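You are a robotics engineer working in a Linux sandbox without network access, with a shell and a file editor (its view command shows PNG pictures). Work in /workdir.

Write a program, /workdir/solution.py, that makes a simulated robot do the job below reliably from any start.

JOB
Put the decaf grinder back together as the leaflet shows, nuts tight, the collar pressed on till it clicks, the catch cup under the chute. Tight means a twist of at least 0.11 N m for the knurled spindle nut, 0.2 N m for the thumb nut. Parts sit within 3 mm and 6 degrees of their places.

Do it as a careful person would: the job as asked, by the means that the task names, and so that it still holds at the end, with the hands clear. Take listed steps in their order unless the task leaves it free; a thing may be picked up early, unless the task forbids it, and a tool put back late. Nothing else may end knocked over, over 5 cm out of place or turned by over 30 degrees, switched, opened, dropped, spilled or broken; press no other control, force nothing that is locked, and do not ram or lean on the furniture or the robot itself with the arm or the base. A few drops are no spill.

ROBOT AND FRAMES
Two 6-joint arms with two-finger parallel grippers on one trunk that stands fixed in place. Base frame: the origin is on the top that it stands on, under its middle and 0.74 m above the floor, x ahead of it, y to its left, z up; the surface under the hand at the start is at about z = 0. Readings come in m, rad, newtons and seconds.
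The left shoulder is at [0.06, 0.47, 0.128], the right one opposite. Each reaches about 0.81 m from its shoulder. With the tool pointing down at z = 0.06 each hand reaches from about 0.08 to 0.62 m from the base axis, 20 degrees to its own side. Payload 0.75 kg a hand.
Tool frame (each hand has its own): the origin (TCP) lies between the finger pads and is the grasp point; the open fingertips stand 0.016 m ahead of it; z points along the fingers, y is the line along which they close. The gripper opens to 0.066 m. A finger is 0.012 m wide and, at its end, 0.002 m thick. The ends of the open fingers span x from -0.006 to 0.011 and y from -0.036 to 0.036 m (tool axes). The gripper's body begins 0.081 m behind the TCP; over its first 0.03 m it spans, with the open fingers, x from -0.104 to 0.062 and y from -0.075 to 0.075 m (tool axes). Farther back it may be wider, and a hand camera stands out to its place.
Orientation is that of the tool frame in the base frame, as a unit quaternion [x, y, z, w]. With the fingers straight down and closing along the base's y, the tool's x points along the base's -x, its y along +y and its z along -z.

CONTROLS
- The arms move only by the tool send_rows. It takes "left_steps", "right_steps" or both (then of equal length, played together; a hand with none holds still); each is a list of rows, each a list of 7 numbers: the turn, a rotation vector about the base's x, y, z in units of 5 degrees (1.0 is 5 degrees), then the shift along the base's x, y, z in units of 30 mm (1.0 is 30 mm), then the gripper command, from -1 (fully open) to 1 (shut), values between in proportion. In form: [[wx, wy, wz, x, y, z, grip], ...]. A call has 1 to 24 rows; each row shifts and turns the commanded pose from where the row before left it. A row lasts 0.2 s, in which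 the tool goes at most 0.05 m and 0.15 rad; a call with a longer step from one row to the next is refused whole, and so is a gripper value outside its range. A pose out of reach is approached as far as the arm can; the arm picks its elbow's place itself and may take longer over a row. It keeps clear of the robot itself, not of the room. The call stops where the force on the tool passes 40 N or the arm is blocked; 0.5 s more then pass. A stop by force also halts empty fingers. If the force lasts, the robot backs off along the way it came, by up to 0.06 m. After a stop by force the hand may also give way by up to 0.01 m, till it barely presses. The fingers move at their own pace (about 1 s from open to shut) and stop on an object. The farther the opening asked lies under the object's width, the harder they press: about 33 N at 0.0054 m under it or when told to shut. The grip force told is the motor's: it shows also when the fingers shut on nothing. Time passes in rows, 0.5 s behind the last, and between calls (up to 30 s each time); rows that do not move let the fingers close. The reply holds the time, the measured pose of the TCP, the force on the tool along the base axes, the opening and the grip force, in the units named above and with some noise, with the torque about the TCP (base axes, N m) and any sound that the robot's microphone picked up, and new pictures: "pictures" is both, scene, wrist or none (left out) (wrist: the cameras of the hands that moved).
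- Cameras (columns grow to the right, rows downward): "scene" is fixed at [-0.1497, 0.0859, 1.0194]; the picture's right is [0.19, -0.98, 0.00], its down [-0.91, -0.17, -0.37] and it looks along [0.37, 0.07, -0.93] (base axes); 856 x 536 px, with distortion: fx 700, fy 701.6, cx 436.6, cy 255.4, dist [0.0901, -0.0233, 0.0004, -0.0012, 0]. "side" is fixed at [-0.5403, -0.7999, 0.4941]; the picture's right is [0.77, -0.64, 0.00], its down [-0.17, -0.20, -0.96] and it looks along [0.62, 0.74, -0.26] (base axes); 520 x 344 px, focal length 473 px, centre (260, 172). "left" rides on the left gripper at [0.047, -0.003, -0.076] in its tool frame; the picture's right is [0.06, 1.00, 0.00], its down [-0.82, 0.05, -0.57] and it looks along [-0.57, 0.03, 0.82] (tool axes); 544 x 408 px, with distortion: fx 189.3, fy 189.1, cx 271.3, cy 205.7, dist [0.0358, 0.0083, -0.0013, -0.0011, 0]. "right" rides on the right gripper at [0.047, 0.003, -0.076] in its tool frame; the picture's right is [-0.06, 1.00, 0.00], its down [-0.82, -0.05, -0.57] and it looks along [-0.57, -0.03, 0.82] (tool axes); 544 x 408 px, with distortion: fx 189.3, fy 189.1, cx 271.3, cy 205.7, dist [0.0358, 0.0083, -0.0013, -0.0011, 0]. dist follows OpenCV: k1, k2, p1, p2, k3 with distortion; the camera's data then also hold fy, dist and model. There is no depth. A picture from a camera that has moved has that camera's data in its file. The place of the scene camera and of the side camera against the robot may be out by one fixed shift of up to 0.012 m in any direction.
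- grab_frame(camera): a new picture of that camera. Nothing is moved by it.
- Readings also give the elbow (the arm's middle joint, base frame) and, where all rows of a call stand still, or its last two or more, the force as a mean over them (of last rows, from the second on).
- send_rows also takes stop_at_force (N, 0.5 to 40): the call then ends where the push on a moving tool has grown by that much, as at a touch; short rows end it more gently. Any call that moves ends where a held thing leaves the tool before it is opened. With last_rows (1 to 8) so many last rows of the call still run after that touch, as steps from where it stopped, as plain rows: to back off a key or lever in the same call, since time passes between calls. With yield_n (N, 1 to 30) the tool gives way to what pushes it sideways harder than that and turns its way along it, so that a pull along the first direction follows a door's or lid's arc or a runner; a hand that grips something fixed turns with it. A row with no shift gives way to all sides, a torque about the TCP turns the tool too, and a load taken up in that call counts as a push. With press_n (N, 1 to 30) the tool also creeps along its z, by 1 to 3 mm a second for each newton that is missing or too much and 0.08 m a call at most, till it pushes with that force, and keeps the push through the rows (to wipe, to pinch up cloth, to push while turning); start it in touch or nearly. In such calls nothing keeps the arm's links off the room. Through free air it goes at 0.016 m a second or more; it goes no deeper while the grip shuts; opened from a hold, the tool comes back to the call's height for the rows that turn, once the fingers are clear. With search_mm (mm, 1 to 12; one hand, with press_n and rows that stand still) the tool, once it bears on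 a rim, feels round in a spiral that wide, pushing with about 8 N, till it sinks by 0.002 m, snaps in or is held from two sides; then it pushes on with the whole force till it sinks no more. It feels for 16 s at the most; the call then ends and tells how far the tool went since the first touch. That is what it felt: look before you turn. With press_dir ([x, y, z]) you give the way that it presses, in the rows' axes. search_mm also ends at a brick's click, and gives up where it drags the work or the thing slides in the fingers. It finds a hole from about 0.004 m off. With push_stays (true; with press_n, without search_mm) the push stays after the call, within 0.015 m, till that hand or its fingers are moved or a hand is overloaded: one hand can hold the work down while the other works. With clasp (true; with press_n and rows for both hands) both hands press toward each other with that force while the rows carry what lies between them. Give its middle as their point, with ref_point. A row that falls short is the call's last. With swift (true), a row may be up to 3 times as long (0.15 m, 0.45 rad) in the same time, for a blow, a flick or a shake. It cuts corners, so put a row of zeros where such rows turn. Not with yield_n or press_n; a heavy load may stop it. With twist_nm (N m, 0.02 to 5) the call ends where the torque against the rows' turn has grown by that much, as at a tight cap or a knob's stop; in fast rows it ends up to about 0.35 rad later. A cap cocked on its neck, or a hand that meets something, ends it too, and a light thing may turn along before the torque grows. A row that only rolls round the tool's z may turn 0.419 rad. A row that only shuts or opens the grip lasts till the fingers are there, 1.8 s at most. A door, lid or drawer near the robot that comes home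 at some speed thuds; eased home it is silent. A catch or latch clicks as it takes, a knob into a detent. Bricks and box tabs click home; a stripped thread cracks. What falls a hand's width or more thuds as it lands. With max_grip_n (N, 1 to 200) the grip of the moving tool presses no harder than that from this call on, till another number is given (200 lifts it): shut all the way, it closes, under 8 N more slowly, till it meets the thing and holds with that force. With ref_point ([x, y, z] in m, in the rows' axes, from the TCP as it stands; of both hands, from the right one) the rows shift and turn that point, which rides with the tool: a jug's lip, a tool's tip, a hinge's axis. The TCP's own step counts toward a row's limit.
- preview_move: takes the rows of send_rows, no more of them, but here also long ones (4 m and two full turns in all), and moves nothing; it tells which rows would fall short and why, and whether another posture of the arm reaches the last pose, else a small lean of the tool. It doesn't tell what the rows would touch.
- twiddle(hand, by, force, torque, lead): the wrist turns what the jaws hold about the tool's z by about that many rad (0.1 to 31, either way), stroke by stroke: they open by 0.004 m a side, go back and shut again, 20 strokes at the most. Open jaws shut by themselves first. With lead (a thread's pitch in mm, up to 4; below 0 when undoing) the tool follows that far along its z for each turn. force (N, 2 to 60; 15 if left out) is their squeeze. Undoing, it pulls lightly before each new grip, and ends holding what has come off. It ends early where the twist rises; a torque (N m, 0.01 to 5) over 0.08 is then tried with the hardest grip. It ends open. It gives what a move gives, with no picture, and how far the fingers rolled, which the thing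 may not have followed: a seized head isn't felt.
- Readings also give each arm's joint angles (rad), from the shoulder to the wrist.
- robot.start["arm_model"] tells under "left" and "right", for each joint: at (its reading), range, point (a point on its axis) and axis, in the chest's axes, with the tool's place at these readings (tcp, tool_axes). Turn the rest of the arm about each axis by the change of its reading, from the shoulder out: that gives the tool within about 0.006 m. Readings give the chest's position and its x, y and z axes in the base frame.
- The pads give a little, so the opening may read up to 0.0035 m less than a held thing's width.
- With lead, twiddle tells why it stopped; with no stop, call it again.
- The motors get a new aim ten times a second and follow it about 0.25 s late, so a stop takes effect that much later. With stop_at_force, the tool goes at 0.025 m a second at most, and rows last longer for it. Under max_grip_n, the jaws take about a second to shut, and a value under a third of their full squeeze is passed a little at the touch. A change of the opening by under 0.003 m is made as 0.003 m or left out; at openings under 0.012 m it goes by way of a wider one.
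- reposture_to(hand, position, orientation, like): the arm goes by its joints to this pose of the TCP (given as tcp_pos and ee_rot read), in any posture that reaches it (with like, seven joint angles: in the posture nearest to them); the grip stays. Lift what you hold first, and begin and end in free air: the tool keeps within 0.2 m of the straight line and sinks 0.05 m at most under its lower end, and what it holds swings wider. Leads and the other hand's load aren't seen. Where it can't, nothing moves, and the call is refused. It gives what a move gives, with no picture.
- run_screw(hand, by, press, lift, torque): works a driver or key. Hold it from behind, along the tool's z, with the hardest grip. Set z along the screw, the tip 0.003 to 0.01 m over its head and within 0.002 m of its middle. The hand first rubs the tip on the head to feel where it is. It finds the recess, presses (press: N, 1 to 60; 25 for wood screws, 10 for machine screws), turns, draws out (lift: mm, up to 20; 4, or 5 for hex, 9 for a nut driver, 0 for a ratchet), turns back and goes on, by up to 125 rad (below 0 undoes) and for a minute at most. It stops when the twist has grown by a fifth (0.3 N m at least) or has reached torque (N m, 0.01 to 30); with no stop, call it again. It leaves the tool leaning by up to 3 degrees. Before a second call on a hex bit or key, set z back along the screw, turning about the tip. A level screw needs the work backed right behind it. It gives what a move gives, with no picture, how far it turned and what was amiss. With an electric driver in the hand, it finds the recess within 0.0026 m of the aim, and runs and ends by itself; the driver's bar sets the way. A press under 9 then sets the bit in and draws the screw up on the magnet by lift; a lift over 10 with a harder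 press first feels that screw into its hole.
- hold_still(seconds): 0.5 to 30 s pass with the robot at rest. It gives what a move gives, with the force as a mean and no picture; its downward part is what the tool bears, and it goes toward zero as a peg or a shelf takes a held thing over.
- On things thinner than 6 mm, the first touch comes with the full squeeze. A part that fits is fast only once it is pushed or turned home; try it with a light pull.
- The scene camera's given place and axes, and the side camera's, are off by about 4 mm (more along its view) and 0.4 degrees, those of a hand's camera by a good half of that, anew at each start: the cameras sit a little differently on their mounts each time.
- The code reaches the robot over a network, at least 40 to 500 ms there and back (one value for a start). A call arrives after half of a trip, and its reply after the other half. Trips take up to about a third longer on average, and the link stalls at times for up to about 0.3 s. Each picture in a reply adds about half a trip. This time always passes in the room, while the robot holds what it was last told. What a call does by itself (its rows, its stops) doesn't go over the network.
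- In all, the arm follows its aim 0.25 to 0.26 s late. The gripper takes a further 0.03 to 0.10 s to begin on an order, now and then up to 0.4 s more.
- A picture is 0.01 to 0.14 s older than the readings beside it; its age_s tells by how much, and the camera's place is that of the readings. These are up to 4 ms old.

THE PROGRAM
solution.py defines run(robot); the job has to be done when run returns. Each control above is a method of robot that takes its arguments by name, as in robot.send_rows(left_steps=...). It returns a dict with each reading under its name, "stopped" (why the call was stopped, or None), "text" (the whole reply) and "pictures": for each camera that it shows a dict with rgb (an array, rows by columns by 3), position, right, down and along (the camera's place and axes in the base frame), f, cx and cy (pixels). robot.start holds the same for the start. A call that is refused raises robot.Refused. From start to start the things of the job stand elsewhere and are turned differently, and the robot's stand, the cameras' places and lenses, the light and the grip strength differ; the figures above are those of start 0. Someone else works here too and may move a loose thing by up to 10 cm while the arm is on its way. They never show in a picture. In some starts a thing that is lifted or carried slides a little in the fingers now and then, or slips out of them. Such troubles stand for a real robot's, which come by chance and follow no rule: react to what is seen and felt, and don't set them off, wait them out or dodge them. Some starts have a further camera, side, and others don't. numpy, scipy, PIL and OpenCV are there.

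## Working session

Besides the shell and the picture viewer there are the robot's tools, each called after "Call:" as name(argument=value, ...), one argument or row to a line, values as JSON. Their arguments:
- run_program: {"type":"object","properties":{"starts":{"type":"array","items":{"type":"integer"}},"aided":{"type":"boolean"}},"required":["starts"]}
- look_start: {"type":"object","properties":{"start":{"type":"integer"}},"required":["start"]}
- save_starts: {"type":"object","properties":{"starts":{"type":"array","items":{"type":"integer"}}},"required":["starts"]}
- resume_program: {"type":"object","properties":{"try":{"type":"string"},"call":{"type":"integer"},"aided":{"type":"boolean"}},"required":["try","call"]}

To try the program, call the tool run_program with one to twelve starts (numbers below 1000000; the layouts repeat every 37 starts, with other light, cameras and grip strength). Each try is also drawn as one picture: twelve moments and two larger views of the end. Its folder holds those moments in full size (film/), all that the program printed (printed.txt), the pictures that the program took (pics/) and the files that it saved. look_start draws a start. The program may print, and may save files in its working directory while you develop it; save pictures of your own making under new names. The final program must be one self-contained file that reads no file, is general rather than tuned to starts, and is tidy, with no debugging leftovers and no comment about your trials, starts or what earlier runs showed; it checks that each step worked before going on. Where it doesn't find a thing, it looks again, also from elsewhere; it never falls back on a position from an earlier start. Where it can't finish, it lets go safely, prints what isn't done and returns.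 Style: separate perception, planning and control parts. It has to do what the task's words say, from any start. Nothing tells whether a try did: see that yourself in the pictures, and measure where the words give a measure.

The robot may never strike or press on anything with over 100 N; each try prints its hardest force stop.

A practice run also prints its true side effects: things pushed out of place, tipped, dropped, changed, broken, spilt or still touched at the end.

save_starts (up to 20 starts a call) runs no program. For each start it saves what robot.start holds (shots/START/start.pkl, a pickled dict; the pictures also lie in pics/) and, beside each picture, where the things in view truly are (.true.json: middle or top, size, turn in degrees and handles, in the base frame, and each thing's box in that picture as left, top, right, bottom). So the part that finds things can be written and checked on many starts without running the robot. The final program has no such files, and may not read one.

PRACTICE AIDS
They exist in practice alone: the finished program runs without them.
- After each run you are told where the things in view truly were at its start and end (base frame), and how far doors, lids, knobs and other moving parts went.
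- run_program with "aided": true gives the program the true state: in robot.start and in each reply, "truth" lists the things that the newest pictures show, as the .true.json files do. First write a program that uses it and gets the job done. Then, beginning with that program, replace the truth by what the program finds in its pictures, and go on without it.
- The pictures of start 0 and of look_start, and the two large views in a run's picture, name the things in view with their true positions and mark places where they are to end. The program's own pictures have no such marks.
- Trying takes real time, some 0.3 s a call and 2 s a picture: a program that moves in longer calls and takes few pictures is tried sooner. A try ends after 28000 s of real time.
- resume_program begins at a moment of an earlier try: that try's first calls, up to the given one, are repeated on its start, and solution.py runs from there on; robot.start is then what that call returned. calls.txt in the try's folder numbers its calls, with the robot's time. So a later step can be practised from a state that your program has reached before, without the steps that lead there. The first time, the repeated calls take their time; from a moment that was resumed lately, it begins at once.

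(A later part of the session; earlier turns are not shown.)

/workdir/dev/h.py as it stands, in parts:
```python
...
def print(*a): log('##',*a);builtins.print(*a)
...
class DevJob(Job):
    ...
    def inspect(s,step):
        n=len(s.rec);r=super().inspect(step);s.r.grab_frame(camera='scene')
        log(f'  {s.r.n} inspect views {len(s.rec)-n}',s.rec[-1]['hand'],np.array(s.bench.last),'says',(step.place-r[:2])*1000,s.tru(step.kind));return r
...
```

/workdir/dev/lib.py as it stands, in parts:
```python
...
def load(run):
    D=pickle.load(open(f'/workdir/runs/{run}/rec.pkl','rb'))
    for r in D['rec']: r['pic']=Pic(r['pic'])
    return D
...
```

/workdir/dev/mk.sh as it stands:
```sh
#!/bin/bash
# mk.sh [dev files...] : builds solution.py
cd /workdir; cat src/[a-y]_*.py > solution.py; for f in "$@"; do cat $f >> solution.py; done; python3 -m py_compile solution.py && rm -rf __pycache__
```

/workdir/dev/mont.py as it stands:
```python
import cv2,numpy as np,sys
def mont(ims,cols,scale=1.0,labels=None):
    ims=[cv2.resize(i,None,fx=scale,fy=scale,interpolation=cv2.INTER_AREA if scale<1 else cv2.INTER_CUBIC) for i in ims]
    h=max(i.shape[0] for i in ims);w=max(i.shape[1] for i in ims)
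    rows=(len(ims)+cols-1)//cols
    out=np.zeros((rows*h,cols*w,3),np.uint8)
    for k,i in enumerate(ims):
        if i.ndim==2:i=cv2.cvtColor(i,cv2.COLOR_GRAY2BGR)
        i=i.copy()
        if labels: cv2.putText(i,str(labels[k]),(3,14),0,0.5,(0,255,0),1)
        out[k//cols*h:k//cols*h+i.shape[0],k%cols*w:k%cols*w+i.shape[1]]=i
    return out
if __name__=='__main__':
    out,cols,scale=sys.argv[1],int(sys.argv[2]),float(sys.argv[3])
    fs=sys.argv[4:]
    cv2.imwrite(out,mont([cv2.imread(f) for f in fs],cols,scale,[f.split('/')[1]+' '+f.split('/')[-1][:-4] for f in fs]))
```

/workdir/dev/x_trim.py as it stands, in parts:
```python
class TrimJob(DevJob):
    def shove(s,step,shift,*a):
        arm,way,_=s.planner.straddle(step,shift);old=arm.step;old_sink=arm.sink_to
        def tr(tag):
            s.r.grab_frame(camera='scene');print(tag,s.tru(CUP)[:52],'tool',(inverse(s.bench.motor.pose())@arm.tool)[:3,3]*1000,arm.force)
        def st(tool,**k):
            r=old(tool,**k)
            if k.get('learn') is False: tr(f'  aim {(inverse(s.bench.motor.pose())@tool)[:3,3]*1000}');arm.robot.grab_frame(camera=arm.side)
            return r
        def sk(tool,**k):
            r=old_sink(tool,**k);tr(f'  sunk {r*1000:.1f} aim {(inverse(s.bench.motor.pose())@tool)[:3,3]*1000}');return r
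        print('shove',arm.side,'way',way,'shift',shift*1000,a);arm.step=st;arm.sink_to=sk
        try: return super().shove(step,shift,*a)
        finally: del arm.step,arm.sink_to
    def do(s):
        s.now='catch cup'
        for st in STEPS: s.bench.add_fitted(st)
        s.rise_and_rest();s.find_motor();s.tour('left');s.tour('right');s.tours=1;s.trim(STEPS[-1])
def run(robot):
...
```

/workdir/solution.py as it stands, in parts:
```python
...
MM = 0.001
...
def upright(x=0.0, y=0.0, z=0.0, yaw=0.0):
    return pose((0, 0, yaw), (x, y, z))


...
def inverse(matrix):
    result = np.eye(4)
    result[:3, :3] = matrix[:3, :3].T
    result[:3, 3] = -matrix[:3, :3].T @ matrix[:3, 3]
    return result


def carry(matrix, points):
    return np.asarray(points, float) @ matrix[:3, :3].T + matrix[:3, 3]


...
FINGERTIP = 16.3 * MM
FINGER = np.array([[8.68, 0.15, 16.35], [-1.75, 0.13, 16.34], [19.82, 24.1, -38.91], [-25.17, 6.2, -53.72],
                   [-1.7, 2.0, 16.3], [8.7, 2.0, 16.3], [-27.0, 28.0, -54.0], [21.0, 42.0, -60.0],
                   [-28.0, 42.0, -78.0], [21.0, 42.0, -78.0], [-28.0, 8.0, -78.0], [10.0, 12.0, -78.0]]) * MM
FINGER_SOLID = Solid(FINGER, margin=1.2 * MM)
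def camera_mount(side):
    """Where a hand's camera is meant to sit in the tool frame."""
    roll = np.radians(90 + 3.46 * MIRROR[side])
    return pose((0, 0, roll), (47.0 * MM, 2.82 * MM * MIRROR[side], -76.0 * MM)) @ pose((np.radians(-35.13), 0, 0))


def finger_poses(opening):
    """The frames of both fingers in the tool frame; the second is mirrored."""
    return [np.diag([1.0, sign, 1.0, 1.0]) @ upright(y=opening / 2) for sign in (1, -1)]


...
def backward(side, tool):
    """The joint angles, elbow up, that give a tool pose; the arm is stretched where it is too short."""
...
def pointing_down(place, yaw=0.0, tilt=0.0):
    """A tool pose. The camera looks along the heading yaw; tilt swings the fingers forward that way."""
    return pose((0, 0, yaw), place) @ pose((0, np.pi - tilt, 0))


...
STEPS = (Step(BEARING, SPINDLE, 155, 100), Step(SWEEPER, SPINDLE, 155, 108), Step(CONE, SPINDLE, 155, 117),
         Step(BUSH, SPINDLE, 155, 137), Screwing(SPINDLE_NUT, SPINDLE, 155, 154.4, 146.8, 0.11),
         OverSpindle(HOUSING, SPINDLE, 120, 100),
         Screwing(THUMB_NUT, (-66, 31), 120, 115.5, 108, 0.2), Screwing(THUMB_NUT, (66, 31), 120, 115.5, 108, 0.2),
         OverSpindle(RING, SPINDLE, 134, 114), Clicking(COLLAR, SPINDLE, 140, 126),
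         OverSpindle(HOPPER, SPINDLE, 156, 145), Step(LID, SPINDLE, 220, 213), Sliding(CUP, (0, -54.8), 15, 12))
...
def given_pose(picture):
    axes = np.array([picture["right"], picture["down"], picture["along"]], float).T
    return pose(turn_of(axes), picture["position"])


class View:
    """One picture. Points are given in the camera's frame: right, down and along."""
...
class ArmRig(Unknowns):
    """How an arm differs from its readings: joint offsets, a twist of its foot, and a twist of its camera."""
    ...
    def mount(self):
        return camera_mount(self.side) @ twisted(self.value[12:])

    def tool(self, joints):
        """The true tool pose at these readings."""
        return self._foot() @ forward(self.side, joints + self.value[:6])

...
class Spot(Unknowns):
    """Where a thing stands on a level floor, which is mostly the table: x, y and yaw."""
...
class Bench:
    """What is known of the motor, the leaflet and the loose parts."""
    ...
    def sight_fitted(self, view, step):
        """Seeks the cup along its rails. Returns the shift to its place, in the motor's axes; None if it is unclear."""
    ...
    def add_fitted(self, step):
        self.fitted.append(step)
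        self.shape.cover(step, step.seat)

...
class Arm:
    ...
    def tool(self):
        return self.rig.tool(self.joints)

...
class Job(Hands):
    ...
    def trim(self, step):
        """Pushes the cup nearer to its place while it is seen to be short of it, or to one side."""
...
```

```bash
cd /workdir && cat dev/lib.py | head -70; cat > dev/m1.py <<'E'
from lib import *
import json,glob,os
from PIL import Image
D=pickle.load(open('/workdir/runs/064_start724787/rec.pkl','rb'))
def mkview(f,side,rigv):
    p=json.load(open(f[:-3]+'json'));p['rgb']=np.array(Image.open(f).convert('RGB'))
    rig=ArmRig(side);rig.value=rigv.copy();rig.guess=rigv.copy();rig.spread=rig.spread*.2
    q=backward(side,given_pose(p)@inverse(camera_mount(side)))
    return p,rig,q
step=STEPS[-1]
for n in (1151,1168,1192,1211):
    f=f'/workdir/runs/063_start724787/pics/{n}_left.png'
    p,rig,q=mkview(f,'left',D['rigs']['left']);v=View(p,rig,q)
    v.screens=[(FINGER_SOLID, inverse(rig.mount()) @ fr) for fr in finger_poses(.02)]
    b=Bench();b.motor=Spot(*D['spot'],.003,.015)
    for st in STEPS:b.add_fitted(st)
    sh=b.sight_fitted(v,step);print(n,b.last,None if sh is None else (step.place-carry(step.GLARE,sh)[:2])*1000)
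E
dev/mk.sh; cd dev; python3 m1.py; cp /tmp/final_063.py ../solution.py
```

```text
"""dev: loads the source parts into one namespace + helpers"""
import glob,pickle,json,time,sys
sys.path.insert(0,'/workdir/dev')
for f in sorted(glob.glob(__import__('os').environ.get('SRC','/workdir/src')+'/[a-y]_*.py')): exec(compile(open(f).read(),f,'exec'))
from mont import mont
from geo import bright,zoom,things
np.set_printoptions(precision=2,suppress=True,linewidth=200)
KINDS = (BEARING, SWEEPER, CONE, BUSH, SPINDLE_NUT, HOUSING, THUMB_NUT, RING, COLLAR, HOPPER, LID, CUP)
BYNAME={k.name:k for k in KINDS}
def given(c):
    T=np.eye(4);R=np.array([c['right'],c['down'],c['along']],float).T;u,_,v=np.linalg.svd(R);T[:3,:3]=u@v;T[:3,3]=c['position'];return T
def oldview(r,rig):
    h=r['hand'];T=given(r['pic'])@inverse(camera_mount(h));T[:3,3]=r['read'][h+'_tcp_pos']
    v=View(r['pic'],rig,backward(h,T));v.opening=r['read'][h+'_opening'];v.rgb=r['pic']['rgb'];return v
def screen(v): v.screens=[(FINGER_SOLID,inverse(v.rig.mount())@f) for f in finger_poses(v.opening)]
def dots(v,items,k=2,g=0.6):
    im=cv2.resize(bright(v.rgb,g),None,fx=k,fy=k,interpolation=cv2.INTER_CUBIC)
    for it in items:
        px=it if isinstance(it,np.ndarray) else Outline(v,*it).pixels
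        for u in px: cv2.circle(im,tuple(np.round(((u+.5)*k-.5)*8).astype(int)),7,(0,255,0),-1,cv2.LINE_AA,3)
    return im
class Pic(dict):
    def __missing__(s,k):
        if k!='rgb': raise KeyError(k)
        return cv2.imdecode(s['jpg'],1)
def load(run):
    D=pickle.load(open(f'/workdir/runs/{run}/rec.pkl','rb'))
    for r in D['rec']: r['pic']=Pic(r['pic'])
    return D
def recview(r,rigvalue=None):
    h=r['hand']
    if h in SIDES:
        rig=ArmRig(h);rig.value=(r['rig'] if rigvalue is None else rigvalue).copy();v=View(r['pic'],rig,r['q']);v.opening=r['opening'];screen(v)
    else: v=View(r['pic'],FixedRig(),given_pose(r['pic']))
    v.rgb=r['pic']['rgb'];return v
def truepose(r,name,k=0):
    t=r['truth'][name][k];return upright(*t['centre'][:2],t['foot_top_z'][0],np.radians(t['yaw']))
1151 (np.float32(0.78612536), np.float64(0.8035714285714286)) [  1.76 -53.7 ]
1168 (np.float32(0.77375716), np.float64(0.8035714285714286)) [  1.66 -53.36]
1192 (np.float32(0.7321673), np.float64(0.8035714285714286)) [  2.77 -53.31]
1211 (np.float32(0.7499566), np.float64(0.8035714285714286)) [  2.81 -53.6 ]
```

```bash
cd /workdir && python3 - <<'E'
s=open('dev/x_trim.py').read()
s=s.replace("s.tours=1;s.trim(STEPS[-1])","s.tours=1;step=STEPS[-1];s.inspect(step)\n        for k in range(3):\n            s.shove(step,np.array([-1.76,-1.1,0])*MM);s.inspect(step)")
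s=s.replace("arm,way,_=","arm,way,T=").replace("print('shove',arm.side,","print('shove',arm.side,'z',T[:3,2],'y',T[:3,1],")
open('dev/x_trim2.py','w').write(s)
E
dev/mk.sh dev/h.py dev/x_trim2.py && echo ok; grep -n -A8 "^def pointing_down\|^def clearing\|^def finger_poses" solution.py; grep -n "FINGER" solution.py | head
```

```text
ok
163:def finger_poses(opening):
164-    """The frames of both fingers in the tool frame; the second is mirrored."""
165-    return [np.diag([1.0, sign, 1.0, 1.0]) @ upright(y=opening / 2) for sign in (1, -1)]
166-
167-
168-def links(side, joints):
169-    """The frame of each joint of an arm, and last the tool's."""
170-    mirror = MIRROR[side]
171-    steps = [((0, 0, mirror * joints[0]), SHOULDER[side]), ((0, joints[1], 0), (0, 0, 0)),
--
210:def pointing_down(place, yaw=0.0, tilt=0.0):
211-    """A tool pose. The camera looks along the heading yaw; tilt swings the fingers forward that way."""
212-    return pose((0, 0, yaw), place) @ pose((0, np.pi - tilt, 0))
213-
214-
215-def box_points(low, high, spacing=0.018):
216-    """Points on the faces of a box."""
217-    points = np.array(list(product(*[np.linspace(a, b, 2 + int((b - a) / spacing)) for a, b in zip(low, high)])))
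218-    return points[((points == low) | (points == high)).any(axis=1)]
--
1420:def clearing(kind):
1421-    """How far above its grasp the hand is clear of a part."""
1422-    return kind.height - kind.tip + 0.012
1423-
1424-
1425-def rise(kind):
1426-    """How far above its grasp the hand waits to look at a part."""
1427-    return kind.height - kind.tip + 0.03
1428-
150:FINGERTIP = 16.3 * MM
151:FINGER = np.array([[8.68, 0.15, 16.35], [-1.75, 0.13, 16.34], [19.82, 24.1, -38.91], [-25.17, 6.2, -53.72],
154:FINGER_SOLID = Solid(FINGER, margin=1.2 * MM)
231:HAND_POINTS, FINGER_POINTS = np.concatenate([box_points(*box) for box in HAND_BOXES]), finger_points()
247:    fingers = np.concatenate([carry(tool @ frame, FINGER_POINTS) for frame in finger_poses(opening)])
372:        tip, heel, front, back = FINGER[:4]
1401:    ahead = (middle - low) / np.cos(tilt) - FINGERTIP
1508:        hand = Solid(corners((-0.105, -0.075, -0.15), (0.063, 0.075, FINGERTIP))).moved(tool)
1816:        view.screens = [(FINGER_SOLID, inverse(self.rig.mount()) @ frame) for frame in finger_poses(self.opening)]
```

Call:
resume_program(
  try="063_start724787",
  call=1088,
  aided=true,
)

```text
start 724787: the program ran to its end; ended at 1761 s after 146 calls; force stops 0; side effects: none; picture: runs/065_start724787/film.png
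truly, at the start (base frame, m): grinder motor middle [0.391, 0.152, 0.078], turned -5.0 degrees; brass bearing middle [0.339, 0.323, 0.004], turned -168.0 degrees; sweeper middle [0.238, 0.156, 0.005], turned -153.0 degrees; cone burr middle [0.238, 0.278, 0.01], turned -120.0 degrees; red bush middle [0.176, 0.308, 0.005], turned -12.0 degrees; burr housing middle [0.45, 0.387, 0.017], turned -67.0 degrees; ring burr middle [0.147, 0.106, 0.014], turned -42.0 degrees; bean hopper middle [0.386, -0.009, 0.038], turned 165.0 degrees; knobbed lid middle [0.478, -0.076, 0.014], turned -171.0 degrees; catch cup middle [0.284, -0.249, 0.029], turned 135.0 degrees; knurled spindle nut middle [0.355, 0.421, 0.006], turned -13.0 degrees; thumb nut middle [0.295, -0.179, 0.007], turned -141.0 degrees; thumb nut middle [0.14, -0.047, 0.007], turned 15.0 degrees; grind collar middle [0.41, -0.221, 0.015], turned 86.0 degrees; grinder leaflet middle [0.629, 0.317, 0.133], turned -91.0 degrees; tap handle middle [0.335, -0.43, 0.07], turned 90.0 degrees
truly, at the end (base frame, m): grinder motor middle [0.392, 0.151, 0.078], turned -6.0 degrees; burr housing middle [0.395, 0.182, 0.117], turned 175.0 degrees; bean hopper middle [0.395, 0.182, 0.183], turned -172.0 degrees; knobbed lid middle [0.395, 0.183, 0.227], turned -103.0 degrees; catch cup middle [0.388, 0.098, 0.041], turned -11.0 degrees; thumb nut middle [0.461, 0.176, 0.115], turned -41.0 degrees; thumb nut middle [0.329, 0.189, 0.115], turned 65.0 degrees; grind collar middle [0.395, 0.182, 0.141], turned 170.0 degrees; tap handle middle [0.275, -0.43, 0.07], turned 90.0 degrees; tap handle middle [0.335, -0.43, 0.07], turned 90.0 degrees; tap handle middle [0.395, -0.43, 0.07], turned 90.0 degrees; tap lever middle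 [0.275, -0.49, 0.037], turned -90.0 degrees; tap lever middle [0.335, -0.49, 0.037], turned -90.0 degrees; drying rack middle [0.335, -0.46, 0.019], turned -90.0 degrees; tap lever middle [0.395, -0.49, 0.037], turned -90.0 degrees; grinder leaflet middle [0.629, 0.317, 0.133], turned -91.0 degrees
z [0.012, 0. tool [ 20.74 -58.05  65.84] [5.4 6.6 2.3]
  aim [ 20.45 -56.76  69.48] TRUE [0.388, 0.098] local [  1.6 -53.1] z [0.012, 0. tool [ 20.18 -57.2   67.44] [ -7.5 -12.7  -1.8]
  aim [ 19.76 -56.49  69.48] TRUE [0.388, 0.098] local [  1.6 -53.1] z [0.012, 0. tool [ 20.17 -57.1   67.54] [ -5.9 -10.6  -1.9]
  aim [ 19.76 -56.49  69.48] TRUE [0.387, 0.098] local [  0.6 -53.2] z [0.012, 0. tool [ 19.94 -56.53  68.55] [-0.2 -2.4  0.9]
  aim [ 22.09 -57.4   69.48] TRUE [0.388, 0.098] local [  1.6 -53.1] z [0.012, 0. tool [ 21.91 -57.34  68.73] [-1.2 -0.5  0.1]
shove right z [ 0.2   0.53 -0.83] y [-0.93  0.36  0.  ] way [-0.93  0.36  0.  ] shift [-1.76 -1.1   0.  ] ()
  sunk 0.8 aim [ 24.13 -57.23  91.48] TRUE [0.388, 0.098] local [  1.6 -53.1] z [0.012, 0. tool [ 24.53 -57.6   91.93] [ -7.3 -10.4  -1.6]
  sunk 0.3 aim [ 24.13 -57.23  69.48] TRUE [0.389, 0.098] local [  2.6 -53. ] z [0.012, 0. tool [ 24.11 -57.43  69.95] [0.7 3.6 4.3]
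  aim [ 22.73 -56.69  69.48] TRUE [0.389, 0.098] local [  2.6 -53. ] z [0.012, 0. tool [ 22.98 -57.14  68.96] [ 0.6 -2.2  2.6]
  aim [ 21.33 -56.14  69.48] TRUE [0.389, 0.098] local [  2.6 -53. ] z [0.012, 0. tool [ 21.5  -56.18  67.78] [ -6.4 -11.    1.2]
  aim [ 20.64 -55.87  69.48] TRUE [0.389, 0.098] local [  2.6 -53. ] z [0.012, 0. tool [ 21.72 -56.05  68.5 ] [ -7.8 -14.6  -1.8]
  aim [ 20.64 -55.87  69.48] TRUE [0.388, 0.098] local [  1.6 -53.1] z [0.012, 0. tool [ 21.52 -55.97  69.4 ] [-5.6 -9.9 -1.6]
  aim [ 22.97 -56.78  69.48] TRUE [0.389, 0.098] local [  2.6 -53. ] z [0.012, 0. tool [ 23.42 -55.87  71.48] [ -8.6 -12.8  -1.2]
shove right z [ 0.2   0.53 -0.83] y [-0.93  0.36  0.  ] way [-0.93  0.36  0.  ] shift [-1.76 -1.1   0.  ] ()
  sunk 1.1 aim [ 24.91 -56.41  91.48] TRUE [0.389, 0.098] local [  2.6 -53. ] z [0.012, 0. tool [ 24.75 -55.67  92.24] [-4.5 -6.   0.1]
  sunk 1.2 aim [ 24.91 -56.41  69.48] TRUE [0.39, 0.098] local [  3.6 -52.9] z [0.011, 0.0 tool [ 24.69 -56.67  68.02] [1.4 1.9 5.2]
  aim [ 23.51 -55.87  69.48] TRUE [0.389, 0.098] local [  2.6 -53. ] z [0.012, 0. tool [ 23.35 -56.2   67.23] [-1.2 -3.3  2.7]
  aim [ 22.11 -55.33  69.48] TRUE [0.389, 0.098] local [  2.6 -53. ] z [0.012, 0. tool [ 21.91 -55.64  68.53] [-2.1 -4.1  0.9]
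  aim [ 21.42 -55.06  69.48] TRUE [0.389, 0.098] local [  2.6 -53. ] z [0.012, 0. tool [ 21.96 -54.92  70.14] [ -9.8 -15.2  -1. ]
  aim [ 23.75 -55.96  69.48] TRUE [0.389, 0.098] local [  2.6 -53. ] z [0.011, 0. tool [ 24.33 -55.68  69.03] [1.7 4.5 3.7]
calls 145 real 350s
```

```bash
cd /workdir && cp /tmp/final_063.py solution.py; cat runs/065_start724787/log.txt | cut -c1-220
```

```text
  55 inspect views 1 left [0.84 0.8 ] says [  0.48 -54.96] TRUE [0.387, 0.098] local [  0.6 -53.2] z [0.012, 0.07] tilt 0 yaw -15.0 (age 0)
## shove right z [ 0.2   0.53 -0.83] y [-0.93  0.36  0.  ] way [-0.93  0.36  0.  ] shift [-1.76 -1.1   0.  ] ()
##   sunk 1.0 aim [ 23.25 -57.85  91.48] TRUE [0.387, 0.098] local [  0.6 -53.2] z [0.012, 0. tool [ 23.26 -57.28  91.73] [ -7.7 -11.7  -1.4]
##   sunk 0.3 aim [ 23.25 -57.85  69.48] TRUE [0.389, 0.098] local [  2.6 -53. ] z [0.012, 0. tool [ 23.37 -58.11  69.42] [3.3 7.1 3. ]
##   aim [ 21.85 -57.3   69.48] TRUE [0.389, 0.098] local [  2.6 -53. ] z [0.012, 0. tool [ 20.74 -58.05  65.84] [5.4 6.6 2.3]
##   aim [ 20.45 -56.76  69.48] TRUE [0.388, 0.098] local [  1.6 -53.1] z [0.012, 0. tool [ 20.18 -57.2   67.44] [ -7.5 -12.7  -1.8]
##   aim [ 19.76 -56.49  69.48] TRUE [0.388, 0.098] local [  1.6 -53.1] z [0.012, 0. tool [ 20.17 -57.1   67.54] [ -5.9 -10.6  -1.9]
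##   aim [ 19.76 -56.49  69.48] TRUE [0.387, 0.098] local [  0.6 -53.2] z [0.012, 0. tool [ 19.94 -56.53  68.55] [-0.2 -2.4  0.9]
##   aim [ 22.09 -57.4   69.48] TRUE [0.388, 0.098] local [  1.6 -53.1] z [0.012, 0. tool [ 21.91 -57.34  68.73] [-1.2 -0.5  0.1]
  85 inspect views 1 left [0.73 0.8 ] says [  2.15 -53.75] TRUE [0.388, 0.098] local [  1.6 -53.1] z [0.012, 0.07] tilt 0 yaw -13.0 (age 0)
## shove right z [ 0.2   0.53 -0.83] y [-0.93  0.36  0.  ] way [-0.93  0.36  0.  ] shift [-1.76 -1.1   0.  ] ()
##   sunk 0.8 aim [ 24.13 -57.23  91.48] TRUE [0.388, 0.098] local [  1.6 -53.1] z [0.012, 0. tool [ 24.53 -57.6   91.93] [ -7.3 -10.4  -1.6]
##   sunk 0.3 aim [ 24.13 -57.23  69.48] TRUE [0.389, 0.098] local [  2.6 -53. ] z [0.012, 0. tool [ 24.11 -57.43  69.95] [0.7 3.6 4.3]
##   aim [ 22.73 -56.69  69.48] TRUE [0.389, 0.098] local [  2.6 -53. ] z [0.012, 0. tool [ 22.98 -57.14  68.96] [ 0.6 -2.2  2.6]
##   aim [ 21.33 -56.14  69.48] TRUE [0.389, 0.098] local [  2.6 -53. ] z [0.012, 0. tool [ 21.5  -56.18  67.78] [ -6.4 -11.    1.2]
##   aim [ 20.64 -55.87  69.48] TRUE [0.389, 0.098] local [  2.6 -53. ] z [0.012, 0. tool [ 21.72 -56.05  68.5 ] [ -7.8 -14.6  -1.8]
##   aim [ 20.64 -55.87  69.48] TRUE [0.388, 0.098] local [  1.6 -53.1] z [0.012, 0. tool [ 21.52 -55.97  69.4 ] [-5.6 -9.9 -1.6]
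##   aim [ 22.97 -56.78  69.48] TRUE [0.389, 0.098] local [  2.6 -53. ] z [0.012, 0. tool [ 23.42 -55.87  71.48] [ -8.6 -12.8  -1.2]
  116 inspect views 1 left [0.76 0.8 ] says [  2.73 -53.52] TRUE [0.389, 0.098] local [  2.6 -53. ] z [0.012, 0.07] tilt 0 yaw -13.0 (age 0)
## shove right z [ 0.2   0.53 -0.83] y [-0.93  0.36  0.  ] way [-0.93  0.36  0.  ] shift [-1.76 -1.1   0.  ] ()
##   sunk 1.1 aim [ 24.91 -56.41  91.48] TRUE [0.389, 0.098] local [  2.6 -53. ] z [0.012, 0. tool [ 24.75 -55.67  92.24] [-4.5 -6.   0.1]
##   sunk 1.2 aim [ 24.91 -56.41  69.48] TRUE [0.39, 0.098] local [  3.6 -52.9] z [0.011, 0.0 tool [ 24.69 -56.67  68.02] [1.4 1.9 5.2]
##   aim [ 23.51 -55.87  69.48] TRUE [0.389, 0.098] local [  2.6 -53. ] z [0.012, 0. tool [ 23.35 -56.2   67.23] [-1.2 -3.3  2.7]
##   aim [ 22.11 -55.33  69.48] TRUE [0.389, 0.098] local [  2.6 -53. ] z [0.012, 0. tool [ 21.91 -55.64  68.53] [-2.1 -4.1  0.9]
##   aim [ 21.42 -55.06  69.48] TRUE [0.389, 0.098] local [  2.6 -53. ] z [0.012, 0. tool [ 21.96 -54.92  70.14] [ -9.8 -15.2  -1. ]
##   aim [ 23.75 -55.96  69.48] TRUE [0.389, 0.098] local [  2.6 -53. ] z [0.011, 0. tool [ 24.33 -55.68  69.03] [1.7 4.5 3.7]
  144 inspect views 1 left [0.86 0.8 ] says [  1.79 -55.19] TRUE [0.388, 0.098] local [  1.6 -53.1] z [0.012, 0.07] tilt 0 yaw -11.0 (age 0)
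## calls 145 real 350s
```

```bash
cd /workdir && sed -n '150,156p;222,252p' solution.py; cat > dev/m2.py <<'E'
from lib import *
from scipy.spatial import ConvexHull
# points of the finger hull, dense
rng=np.random.default_rng(0);H=ConvexHull(FINGER);P=np.concatenate([rng.dirichlet([.4]*3,4000)@FINGER[s] for s in H.simplices]+[FINGER])
def clear(tool,slot):
    "cup axis at the origin, rim at z=0; the push goes along +y. returns the room before the outer and the inner finger"
    out=[]
    for fr in finger_poses(slot):
        p=carry(tool@fr,P);p=p[p[:,2]<0];r=np.hypot(p[:,0],p[:,1])
        out.append((p[:,1].mean(),p))
    outer,inner=[p for _,p in sorted(out,key=lambda t:t[0])]
    return ((-outer[:,1]-np.sqrt(np.maximum(.026**2-outer[:,0]**2,0))).min()*1000,(inner[:,1]+np.sqrt(np.maximum(.0245**2-inner[:,0]**2,0))).min()*1000,-inner[:,2].min()*1000)
for tilt in (-.6,-.3,0,.3,.6):
    s=9.5*MM;old=pointing_down([0,s/2-.026,0],0,tilt)@upright(x=-2*MM,z=2*MM);row=[np.array(clear(old,s))]
    for dip,x in ((.014,-3),(.012,-3),(.010,-3)):
        new=pointing_down([0,s/2-.026,-dip/2],0,tilt)@upright(x=x*MM,z=dip/2-FINGERTIP);row.append(np.array(clear(new,s)))
    print(tilt,*row)
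E
cd dev; python3 m2.py; cat st.py | head -30; head -5 starts.txt; sed -n '/^class Planner/,/def tour/p' ../src/k_plan.py | head -60
```

```text
FINGERTIP = 16.3 * MM
FINGER = np.array([[8.68, 0.15, 16.35], [-1.75, 0.13, 16.34], [19.82, 24.1, -38.91], [-25.17, 6.2, -53.72],
                   [-1.7, 2.0, 16.3], [8.7, 2.0, 16.3], [-27.0, 28.0, -54.0], [21.0, 42.0, -60.0],
                   [-28.0, 42.0, -78.0], [21.0, 42.0, -78.0], [-28.0, 8.0, -78.0], [10.0, 12.0, -78.0]]) * MM
FINGER_SOLID = Solid(FINGER, margin=1.2 * MM)


    heights = np.array([11, 3, -6, -17, -30, -45, -60, -76])
    back, front, outside = (np.interp(-heights, (-16.3, 39, 60), sizes)
                            for sizes in ((-1.8, -22, -28), (8.7, 20, 21), (2, 24, 42)))
    return np.array([[a + share * (b - a), y, z] for a, b, outer, z in zip(back, front, outside, heights)
                     for share in (0, 0.5, 1) for y in (0, outer)]) * MM


HAND_BOXES = np.array([[[-38, -75, -150], [38, 75, -80]], [[30, -22, -110], [63, 22, -66]],
                       [[-105, -26, -150], [-38, 26, -92]]]) * MM
HAND_POINTS, FINGER_POINTS = np.concatenate([box_points(*box) for box in HAND_BOXES]), finger_points()
PLINTHS = [solid.moved(upright(*SHOULDER[side][:2])) for side in SIDES
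           for solid in (cylinder(0.108, 0.02), cylinder(0.062, 0.17))]
TRUNK = [cylinder(0.055, 0.07), cylinder(0.042, 0.115),
         Solid(np.r_[circle(0.03, 0.1), circle(0.04, 1.0, centre=(-0.25, 0.0))])]
# The robot refuses moves that come this near to its own plinths.
KEEP_OUT = [solid.moved(upright(*SHOULDER[side][:2])) for side in SIDES
            for solid in (Solid(np.r_[circle(0.122, 0.0, 24), circle(0.116, 0.079, 24)]), cylinder(0.062, 0.17))]


def arm_balls(side, joints, tool, opening):
    """Centres and radii of balls that cover an arm, with the room that each of its parts needs."""
    frames = links(side, joints)
    shoulder, elbow, wrist = (frames[k][:3, 3] for k in (1, 2, 4))
    bones = np.r_[np.linspace(shoulder, elbow, 6)[4:], np.linspace(elbow, wrist, 9),
                  np.linspace(wrist, tool[:3, 3], 9)[1:3]]
    fingers = np.concatenate([carry(tool @ frame, FINGER_POINTS) for frame in finger_poses(opening)])
    return (np.r_[bones, carry(tool, HAND_POINTS), fingers],
            np.repeat([0.05, 0.007, 0.0025], [len(bones), len(HAND_POINTS), len(fingers)]))


# ======================================================================================================================
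-0.6 [ 0.74  2.31 17.25] [ 0.13 -0.51 15.49] [ 0.13  1.6  13.67] [ 0.13  3.22 11.84]
-0.3 [ 0.2   5.12 18.63] [ 0.13  5.79 15.13] [ 0.14  6.24 13.17] [ 0.14  6.63 11.22]
0 [ 0.14  7.22 18.35] [ 0.14  7.46 14.05] [ 0.14  7.48 12.05] [ 0.14  7.48 10.05]
0.3 [ 0.15  6.42 19.5 ] [ 0.14  7.22 15.41] [ 0.14  7.3  13.46] [ 0.14  7.38 11.5 ]
0.6 [ 0.61  4.11 18.92] [ 0.15  6.82 16.03] [ 0.15  7.01 14.2 ] [ 0.15  7.18 12.38]
import re,sys,glob,collections
C=collections.OrderedDict()
for f in sorted(sum([glob.glob(f'/workdir/runs/{p}_start*/log.txt') for p in sys.argv[1:]],[])):
    s=f.split('start')[1].split('/')[0]
    for blk in open(f).read().split('== ')[1:]:
        name=blk.split(' call')[0];L=re.findall(r'lower (True|False)',blk)
        if L: C.setdefault(name,[]).append((s,L.count('False'),blk.count('SLID')))
for k,v in C.items(): print(f'{k:20s}',len(v),' '.join(f'{s}:{n}'+'S'*sl for s,n,sl in v if n or sl))
[626109, 622129, 389835, 355414, 530109, 683614, 269087, 607496, 298536, 323096, 103550, 247996, 2504, 491671, 399043, 272642, 244281, 140317, 387692, 414862, 478942, 462268, 131280, 344646, 737637, 724787, 582137, 637482, 515836, 513298, 333070, 400304, 545787, 51623, 152276, 84137, 489527]
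[32, 11, 3, 29, 10, 2, 23, 30, 20, 12, 24, 22, 25, 15, 35, 26, 7, 13, 6, 18, 14, 27, 4, 28, 5, 31, 16, 9, 19, 34, 33, 1, 0, 8, 21, 36, 17]
class Planner:
    YAWS = np.arange(-np.pi, np.pi, np.pi / 12)
    # Ways to hold a part: the hand's tilt, and how much higher than usual the fingers take it.
    GRIPS = list(product((0.0, -0.2, 0.2, -0.4, 0.4, -0.6, 0.6, 0.75, 0.9, 1.1), [0.0]))
    FITTING_GRIPS = {Screwing: list(product((0.0, 0.2, 0.3, 0.4), [0.0])),
                     Sliding: list(product(np.arange(-6, 12) / 10, [0.0, 0.012]))}
    TURNING_GRIPS = list(product((0.0, -0.3, 0.3, -0.55, 0.55, -0.65, 0.65, -0.75, 0.8, -0.9, 0.95), [0.0]))
    MOST_TURN = 1.85
    # Views of the motor that show how an arm differs from its readings: out, sideways, height, yaw and tilt.
    MOTOR_VIEWS = {"left": ((0.02, 0, 0.27, 0, 0), (0, 0.05, 0.22, -1.2, 0), (0.02, -0.05, 0.22, 1.2, 0),
                            (-0.08, 0, 0.22, 0, 0.35), (0.02, 0, 0.21, -2, -0.1), (-0.06, 0.06, 0.24, -0.6, -0.2)),
                   "right": ((-0.08, 0, 0.24, 0, 0), (-0.1, 0.08, 0.2, -0.8, 0), (-0.1, -0.08, 0.2, 0.8, 0.2),
                             (-0.16, 0, 0.16, 0, 0.3))}
    # Views that cover the bench: x, y and yaw.
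    BENCH_VIEWS = {"left": ((0.13, 0.22, 0), (0.32, 0.36, -1.5), (0.3, 0.52, -1.5), (0.24, 0.58, 2.0)),
                   "right": ((0.42, -0.1, 0.6), (0.45, -0.24, 0.3), (0.33, -0.12, 1.5), (0.14, -0.17, 0),
                             (0.3, -0.28, 1.5))}

    def __init__(self, bench, arms):
        self.bench, self.arms = bench, arms

    def other(self, arm):
        return self.arms["left" if arm.side == "right" else "right"]

    def room(self, arm, without=None, other_rests=True):
        other = self.other(arm)
        tool = rest_pose(other.side) if other_rests else other.tool
        centres, radii = arm_balls(other.side, other.rig.joints(tool), tool, FULL_OPENING)
        bones = [Solid(corners(ball - radius, ball + radius)) for ball, radius in zip(centres, radii) if radius > 0.02]
        hand = Solid(corners((-0.105, -0.075, -0.15), (0.063, 0.075, FINGERTIP))).moved(tool)
        return Room(arm, [*self.bench.solids(without), *KEEP_OUT, *TRUNK, *bones, hand])

    def grasps(self, room, kind, place, grips, firm=True):
        """All free grasps of a part at a place, the easiest first. A firm one takes the sweeper at its vanes' ends."""
        yaws = self.YAWS
        if kind is SWEEPER:
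            yaws = heading(place[:, 0]) + (self.YAWS[::6] if firm else self.YAWS)
        elif kind is HOUSING:
            yaws = heading(place[:, 0]) + np.add.outer([0, np.pi], np.outer([-1, 1], [0.3, 0.55, 0.8, 1.05])).ravel()
        elif kind.period:
            yaws = heading(place[:, 0]) + np.array([0, np.pi])
        plans = []
        for yaw, (tilt, lift) in product(yaws, grips):
            skew = round(wrapped(yaw - heading(place[:, 0]), kind.period or 2 * np.pi), 3)
            plan = Plan(tilt_cost(tilt) + 3 * bool(lift), room.arm, kind, yaw, tilt, lift, skew)
            plan.cost += room.cost([plan.grasp(place), plan.lookout(place)], open_width(kind))
            plans.append(replace(plan, cost=plan.cost + 4, lift=-0.7 * MM) if kind is SWEEPER and skew else plan)
        return easiest_first(plans)

    def placing(self, room, kind, held, path, turns=YAWS):
        """The cost of the easiest way to bring a held part along a path of poses, and the part's turn for it."""
        costs = [room.cost([place @ upright(yaw=turn) @ inverse(held) for place in path[::-1]], release_width(kind))
                 for turn in turns]
        return min(costs), turns[np.argmin(costs)]

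    def fitting(self, room, step, held, tilt):
        """The same for the path of a step. A nut begins early in the arc of its strokes."""
        path = [self.bench.motor.pose() @ place for place in step.path()]
        if isinstance(step, Sliding):
            cost, turn = self.placing(room, step.kind, held, path, np.arange(0, 2 * np.pi, 0.08))
```

```bash
cd /workdir && grep -l "Planner(" dev/*.py; grep -l "straddle" dev/*.py; f=$(grep -l "straddle" dev/[a-w]*.py | head -1); cat $f; cat dev/xlib.py | head -40
```

```text
dev/c1.py
dev/c5.py
dev/c8.py
dev/g3.py
dev/g5.py
dev/p1.py
dev/p3.py
dev/p5.py
dev/x_shove.py
dev/x_trim.py
dev/x_trim2.py
import numpy as np, cv2, pickle, time, os
from scipy.spatial.transform import Rotation as Rot
DOWN=np.array([[-1,0,0],[0,1,0],[0,0,-1.]])
def Rz(a): return Rot.from_rotvec([0,0,a]).as_matrix()
def Ry(a): return Rot.from_rotvec([0,a,0]).as_matrix()
def Rx(a): return Rot.from_rotvec([a,0,0]).as_matrix()
class X:
    def __init__(s,robot):
        s.r=robot; s.last=robot.start; s.grip={'left':-1,'right':-1}; s.n=0; s.log=[]
        s.cmd={h:s.pose(h) for h in('left','right')}
    def pose(s,h): return np.array(s.last[h+'_tcp_pos']),Rot.from_quat(s.last[h+'_ee_rot']).as_matrix()
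    def move(s,h,p,R=None,step=0.04,still=0,base='cmd',**kw):
        p0,R0=s.cmd[h] if base=='cmd' else s.pose(h)
        if R is None:R=R0
        dp=np.array(p)-p0; w=Rot.from_matrix(R@R0.T).as_rotvec()
        n=int(max(1,np.ceil(np.linalg.norm(dp)/step),np.ceil(np.linalg.norm(w)/0.12)))
        rows=[list(w/n/np.radians(5))+list(dp/n/0.03)+[s.grip[h]]]*n+[[0]*6+[s.grip[h]]]*still
        for i in range(0,len(rows),24):
            s.last=s.r.send_rows(**{h+'_steps':[list(map(float,r)) for r in rows[i:i+24]]},pictures='none',**kw)
            if s.last['stopped']: print('STOP',s.last['stopped']);break
        s.cmd[h]=(np.array(p),R)
        q,Q=s.pose(h)
        if 0: print(h,"t",s.last['t'],'cmd',np.round(p,4),'err mm',np.round((q-p)*1000,1),'deg',np.round(np.degrees(Rot.from_matrix(Q@R.T).as_rotvec()),2),'F',s.last[h+'_wrist_force'],s.last[h+'_joint angles'])
    def pic(s,c):
        r=s.r.grab_frame(camera=c); s.log.append(r); return r
```

```bash
cd /workdir && cat dev/p5.py | head -30; cat dev/p3.py | head -20; ls shots | wc -l; sed -n '/^class Room/,/def route/p' src/k_plan.py
```

```text
from p3 import *
for s in (7,36,16):
    CUP.tip=43*MM
    b=bench_of(truth_of(s));b.things=[];b.fitted=list(STEPS[:-1]);arms={h:Fake(h) for h in SIDES};P=Planner(b,arms);st=STEPS[-1];print(s)
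    h='left' if s!=16 else 'right';room=P.room(arms[h]);names=names_of(b)
    path=[b.motor.pose()@p for p in st.path()]
    for y in (1.2,1.57,1.9,2.2,-1.57,-1.0):
      for t in ((-.3,-.15,0,.2) if y>0 else (0,.2,.4)):
        out={}
        for k,p in enumerate(path):
            q=room.arm.rig.joints(grasp_pose(CUP,p,y+b.motor.value[2],t));g=room.gaps(q,.056)
            for i in np.flatnonzero(g<.004): out[names[i]]=min(out.get(names[i],9),round(g[i]*1000))
            if joint_room(q)<0: out['j%d_%d'%(np.argmin(np.minimum(q-JOINTS_LOW,JOINTS_HIGH-q)),k)]=round(float(joint_room(q)),2)
        print('  ',y,t,out)
from p1 import *
def diag(room,names,cands,opening,top=4):
    R=[]
    for tag,tools in cands:
        w=[]
        for t in tools:
            q=room.arm.rig.joints(t);g=room.gaps(q,opening);w.append((min(g.min(),joint_room(q)*.1),names[g.argmin()] if g.min()<joint_room(q)*.1 else 'joint%d'%np.argmin(np.minimum(q-JOINTS_LOW,JOINTS_HIGH-q))))
        R.append((min(w)[0],tag,min(w)[1],w.index(min(w))))
    for r in sorted(R,reverse=True)[:top]: print('   ',room.arm.side,f'{r[0]*1000:.1f}',r[1:])
def names_of(b,without=None):
    n=[t.kind.name for t in b.things if t is not without for _ in t.kind.solids]+['plate','body','chute','spindle','stud','stud','rails']+['F'+s.kind.name for s in b.fitted for _ in s.kind.solids]
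    return n+(['leaflet'] if b.leaflet is not None else [])+['plinth']*4+['trunk']+['other']*14+['table']
if __name__=='__main__':
  for s in (7,10,16,17,27,36,15):
    b=bench_of(truth_of(s));b.things=[];b.fitted=list(STEPS[:-1]);arms={h:Fake(h) for h in SIDES};P=Planner(b,arms);st=STEPS[-1];print(s,b.motor.value)
    for h in SIDES:
        path=[b.motor.pose()@p for p in st.path()]
        diag(P.room(arms[h]),names_of(b),[((round(y-b.motor.value[2],2),t),[grasp_pose(CUP,p,y,t) for p in path]) for y in b.motor.value[2]+P.YAWS for t in P.TILTS+(-.75,-.9,1.1,1.3)],release_width(CUP),3)
  for s,k in ((12,SWEEPER),(16,HOPPER)):
    b=bench_of(truth_of(s));b.fitted=list(STEPS[:[t.kind for t in STEPS].index(k)]);b.things=[t for t in b.things if t.kind not in [f.kind for f in b.fitted]];th=[t for t in b.things if t.kind is k][0];P=Planner(b,arms);print(s,k.name,th.spot.value)
40
class Room:
    """The solids that one arm has to keep clear of. Its own margins may be used up where nothing else will do."""
    EASY, MARGIN = 0.015, 0.005
    # Elbow angles: a straighter arm sags and sticks too much to feel with, or to go round a nut.
    SUPPLE, STRETCHED = 1.0, 0.72
    STRIDES = 0.04 / np.array([1, 1, 1, 0.5, 0.5, 0.3])

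    def __init__(self, arm, solids):
        self.arm, self.known_costs = arm, {}
        self.normals = np.concatenate([solid.normals for solid in solids] + [[[0, 0, 1]]]).astype(np.float32)
        self.offsets = np.concatenate([solid.offsets for solid in solids] + [[0]]).astype(np.float32)
        self.firsts = np.cumsum([0] + [len(solid.offsets) for solid in solids])

    def gaps(self, joints, opening, cargo=None):
        """The gap that the arm leaves to each solid, and last to the table. Cargo is points in the tool frame."""
        tool = self.arm.rig.tool(joints)
        centres, radii = arm_balls(self.arm.side, joints, tool, opening)
        if cargo is not None:
            centres, radii = np.r_[centres, carry(tool, cargo)], np.r_[radii, np.zeros(len(cargo))]
        beyond = self.normals @ centres.T.astype(np.float32) + self.offsets[:, None]
        return (np.maximum.reduceat(beyond, self.firsts) - radii).min(axis=1)

    def cost(self, tools, opening, margin=MARGIN):
        """How awkward these tool poses are; infinite if one of them is out of reach or not free."""
        total, least = 0.0, 0.0
        for tool in tools:
            joints = self.arm.rig.joints(tool)
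            room = joint_room(joints)
            if room < 0 or (least := min(least, *(gaps := self.gaps(joints, opening)))) < -margin:
                return np.inf
            total += 2 * np.square(np.clip(1 - gaps / self.EASY, 0, 1)).sum() + 6 * max(0, 0.2 - room)
            total += 0.4 * abs(joints[3]) + 0.15 * abs(joints[5]) + 10 * max(0, self.SUPPLE - joints[2])
        return total / len(tools) + (6 - 3 * least / MM if least else 0)

    def raised(self, joints, height):
        """The same posture with the tool at least this high, drawn in and turned up as far as the reach asks."""
        tool = self.arm.rig.tool(joints)
        if tool[2, 3] >= height:
            return joints
        inward = (SHOULDER[self.arm.side] - tool[:3, 3]) * [1, 1, 0]
        for share in np.arange(0, 0.6, 0.03):
            above = self.arm.rig.joints(pose(shift=share * inward) @ lifted(tool, height - tool[2, 3]))
            if above[2] > JOINTS_LOW[2] + 0.1:
                break
        above[5] = joints[5] + wrapped(above[5] - joints[5])
        return np.clip(above, JOINTS_LOW, JOINTS_HIGH)

    def _leg(self, start, end, opening, cargo):
        """The lowest course between two postures that has room to spare, or else the roomiest; and that room."""
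        ends = [(self.arm.rig.tool(each)[:3, 3], self.gaps(each, opening, cargo) - 2 * MM) for each in (start, end)]
        options = []
        for height in np.arange(0.06, 0.4, 0.03):
            stops = [start, self.raised(start, height), self.raised(end, height), end]
            course = np.concatenate([np.linspace(a, b, 2 + int(np.abs((b - a) / self.STRIDES).max()))[1:]
                                     for a, b in zip(stops, stops[1:])])
            options.append((course, min(self._spare(joints, opening, cargo, ends) for joints in course)))
            if options[-1][1] >= 0:
                break
        return max(options, key=lambda option: option[1])

    def route(self, goal, opening, cargo=None):
```

```bash
cd /workdir && cat >> dev/m2.py <<'E'
print()
s=11.5*MM
for dip in (.012,.014):
  for tilt in (-.6,-.45,-.3,0,.3,.6):
    best=[]
    for t in np.arange(-10,10.1,.5):
        T=pointing_down([t*MM,s/2-.026,-dip],0,tilt)@upright(z=-FINGERTIP);best.append((clear(T,s)[1],t,clear(T,s)[2]))
    print(dip,tilt,np.array(max(best)))
E
cd dev; python3 m2.py | tail -12; cat p1.py | head -20
```

```text
0.012 -0.6 [ 7.18 -4.5  13.02]
0.012 -0.45 [ 8.3 -1.5 12.8]
0.012 -0.3 [ 8.73  0.5  12.56]
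0.012 0 [ 9.48  3.   12.05]
0.012 0.3 [ 9.58  3.5  14.61]
0.012 0.6 [ 8.96  6.   16.94]
0.014 -0.6 [ 6.45 -5.5  15.02]
0.014 -0.45 [ 7.8 -2.5 14.8]
0.014 -0.3 [ 8.51 -0.5  14.56]
0.014 0 [ 9.46  3.   14.05]
0.014 0.3 [ 9.58  3.5  16.61]
0.014 0.6 [ 8.73  6.5  18.94]
from lib import *
def truth_of(s):
    T=[]
    for f in sorted(glob.glob(f'/workdir/shots/{s}/pics/*.true.json')):
        for t in json.load(open(f))['things']:
            if not any(t['name']==u['name'] and t['centre']==u['centre'] for u in T):T.append(t)
    return T
class Fake:
    def __init__(s,side): s.side=side;s.rig=ArmRig(side);s.opening=.066;s.park()
    def park(s):
        a=.0 if s.side=='left' else .6;s.joints=s.rig.joints(pointing_down(SHOULDER[s.side]*[1,1,0]+[.2*np.cos(a),.2*np.sin(a),.27],a))
    @property
    def tool(s): return s.rig.tool(s.joints)
def bench_of(T):
    b=Bench()
    for t in T:
        y=np.radians(t['yaw']);c=t['centre']
        if t['name']=='grinder motor': b.motor=Spot(*c[:2],y)
        elif t['name']=='grinder leaflet': b.leaflet=upright(*c[:2],0,y)@upright(y=-.0965)
        elif t['name'] in BYNAME and c[1]>-.4: b.things.append(Thing(BYNAME[t['name']],Spot(*c[:2],y)))
```

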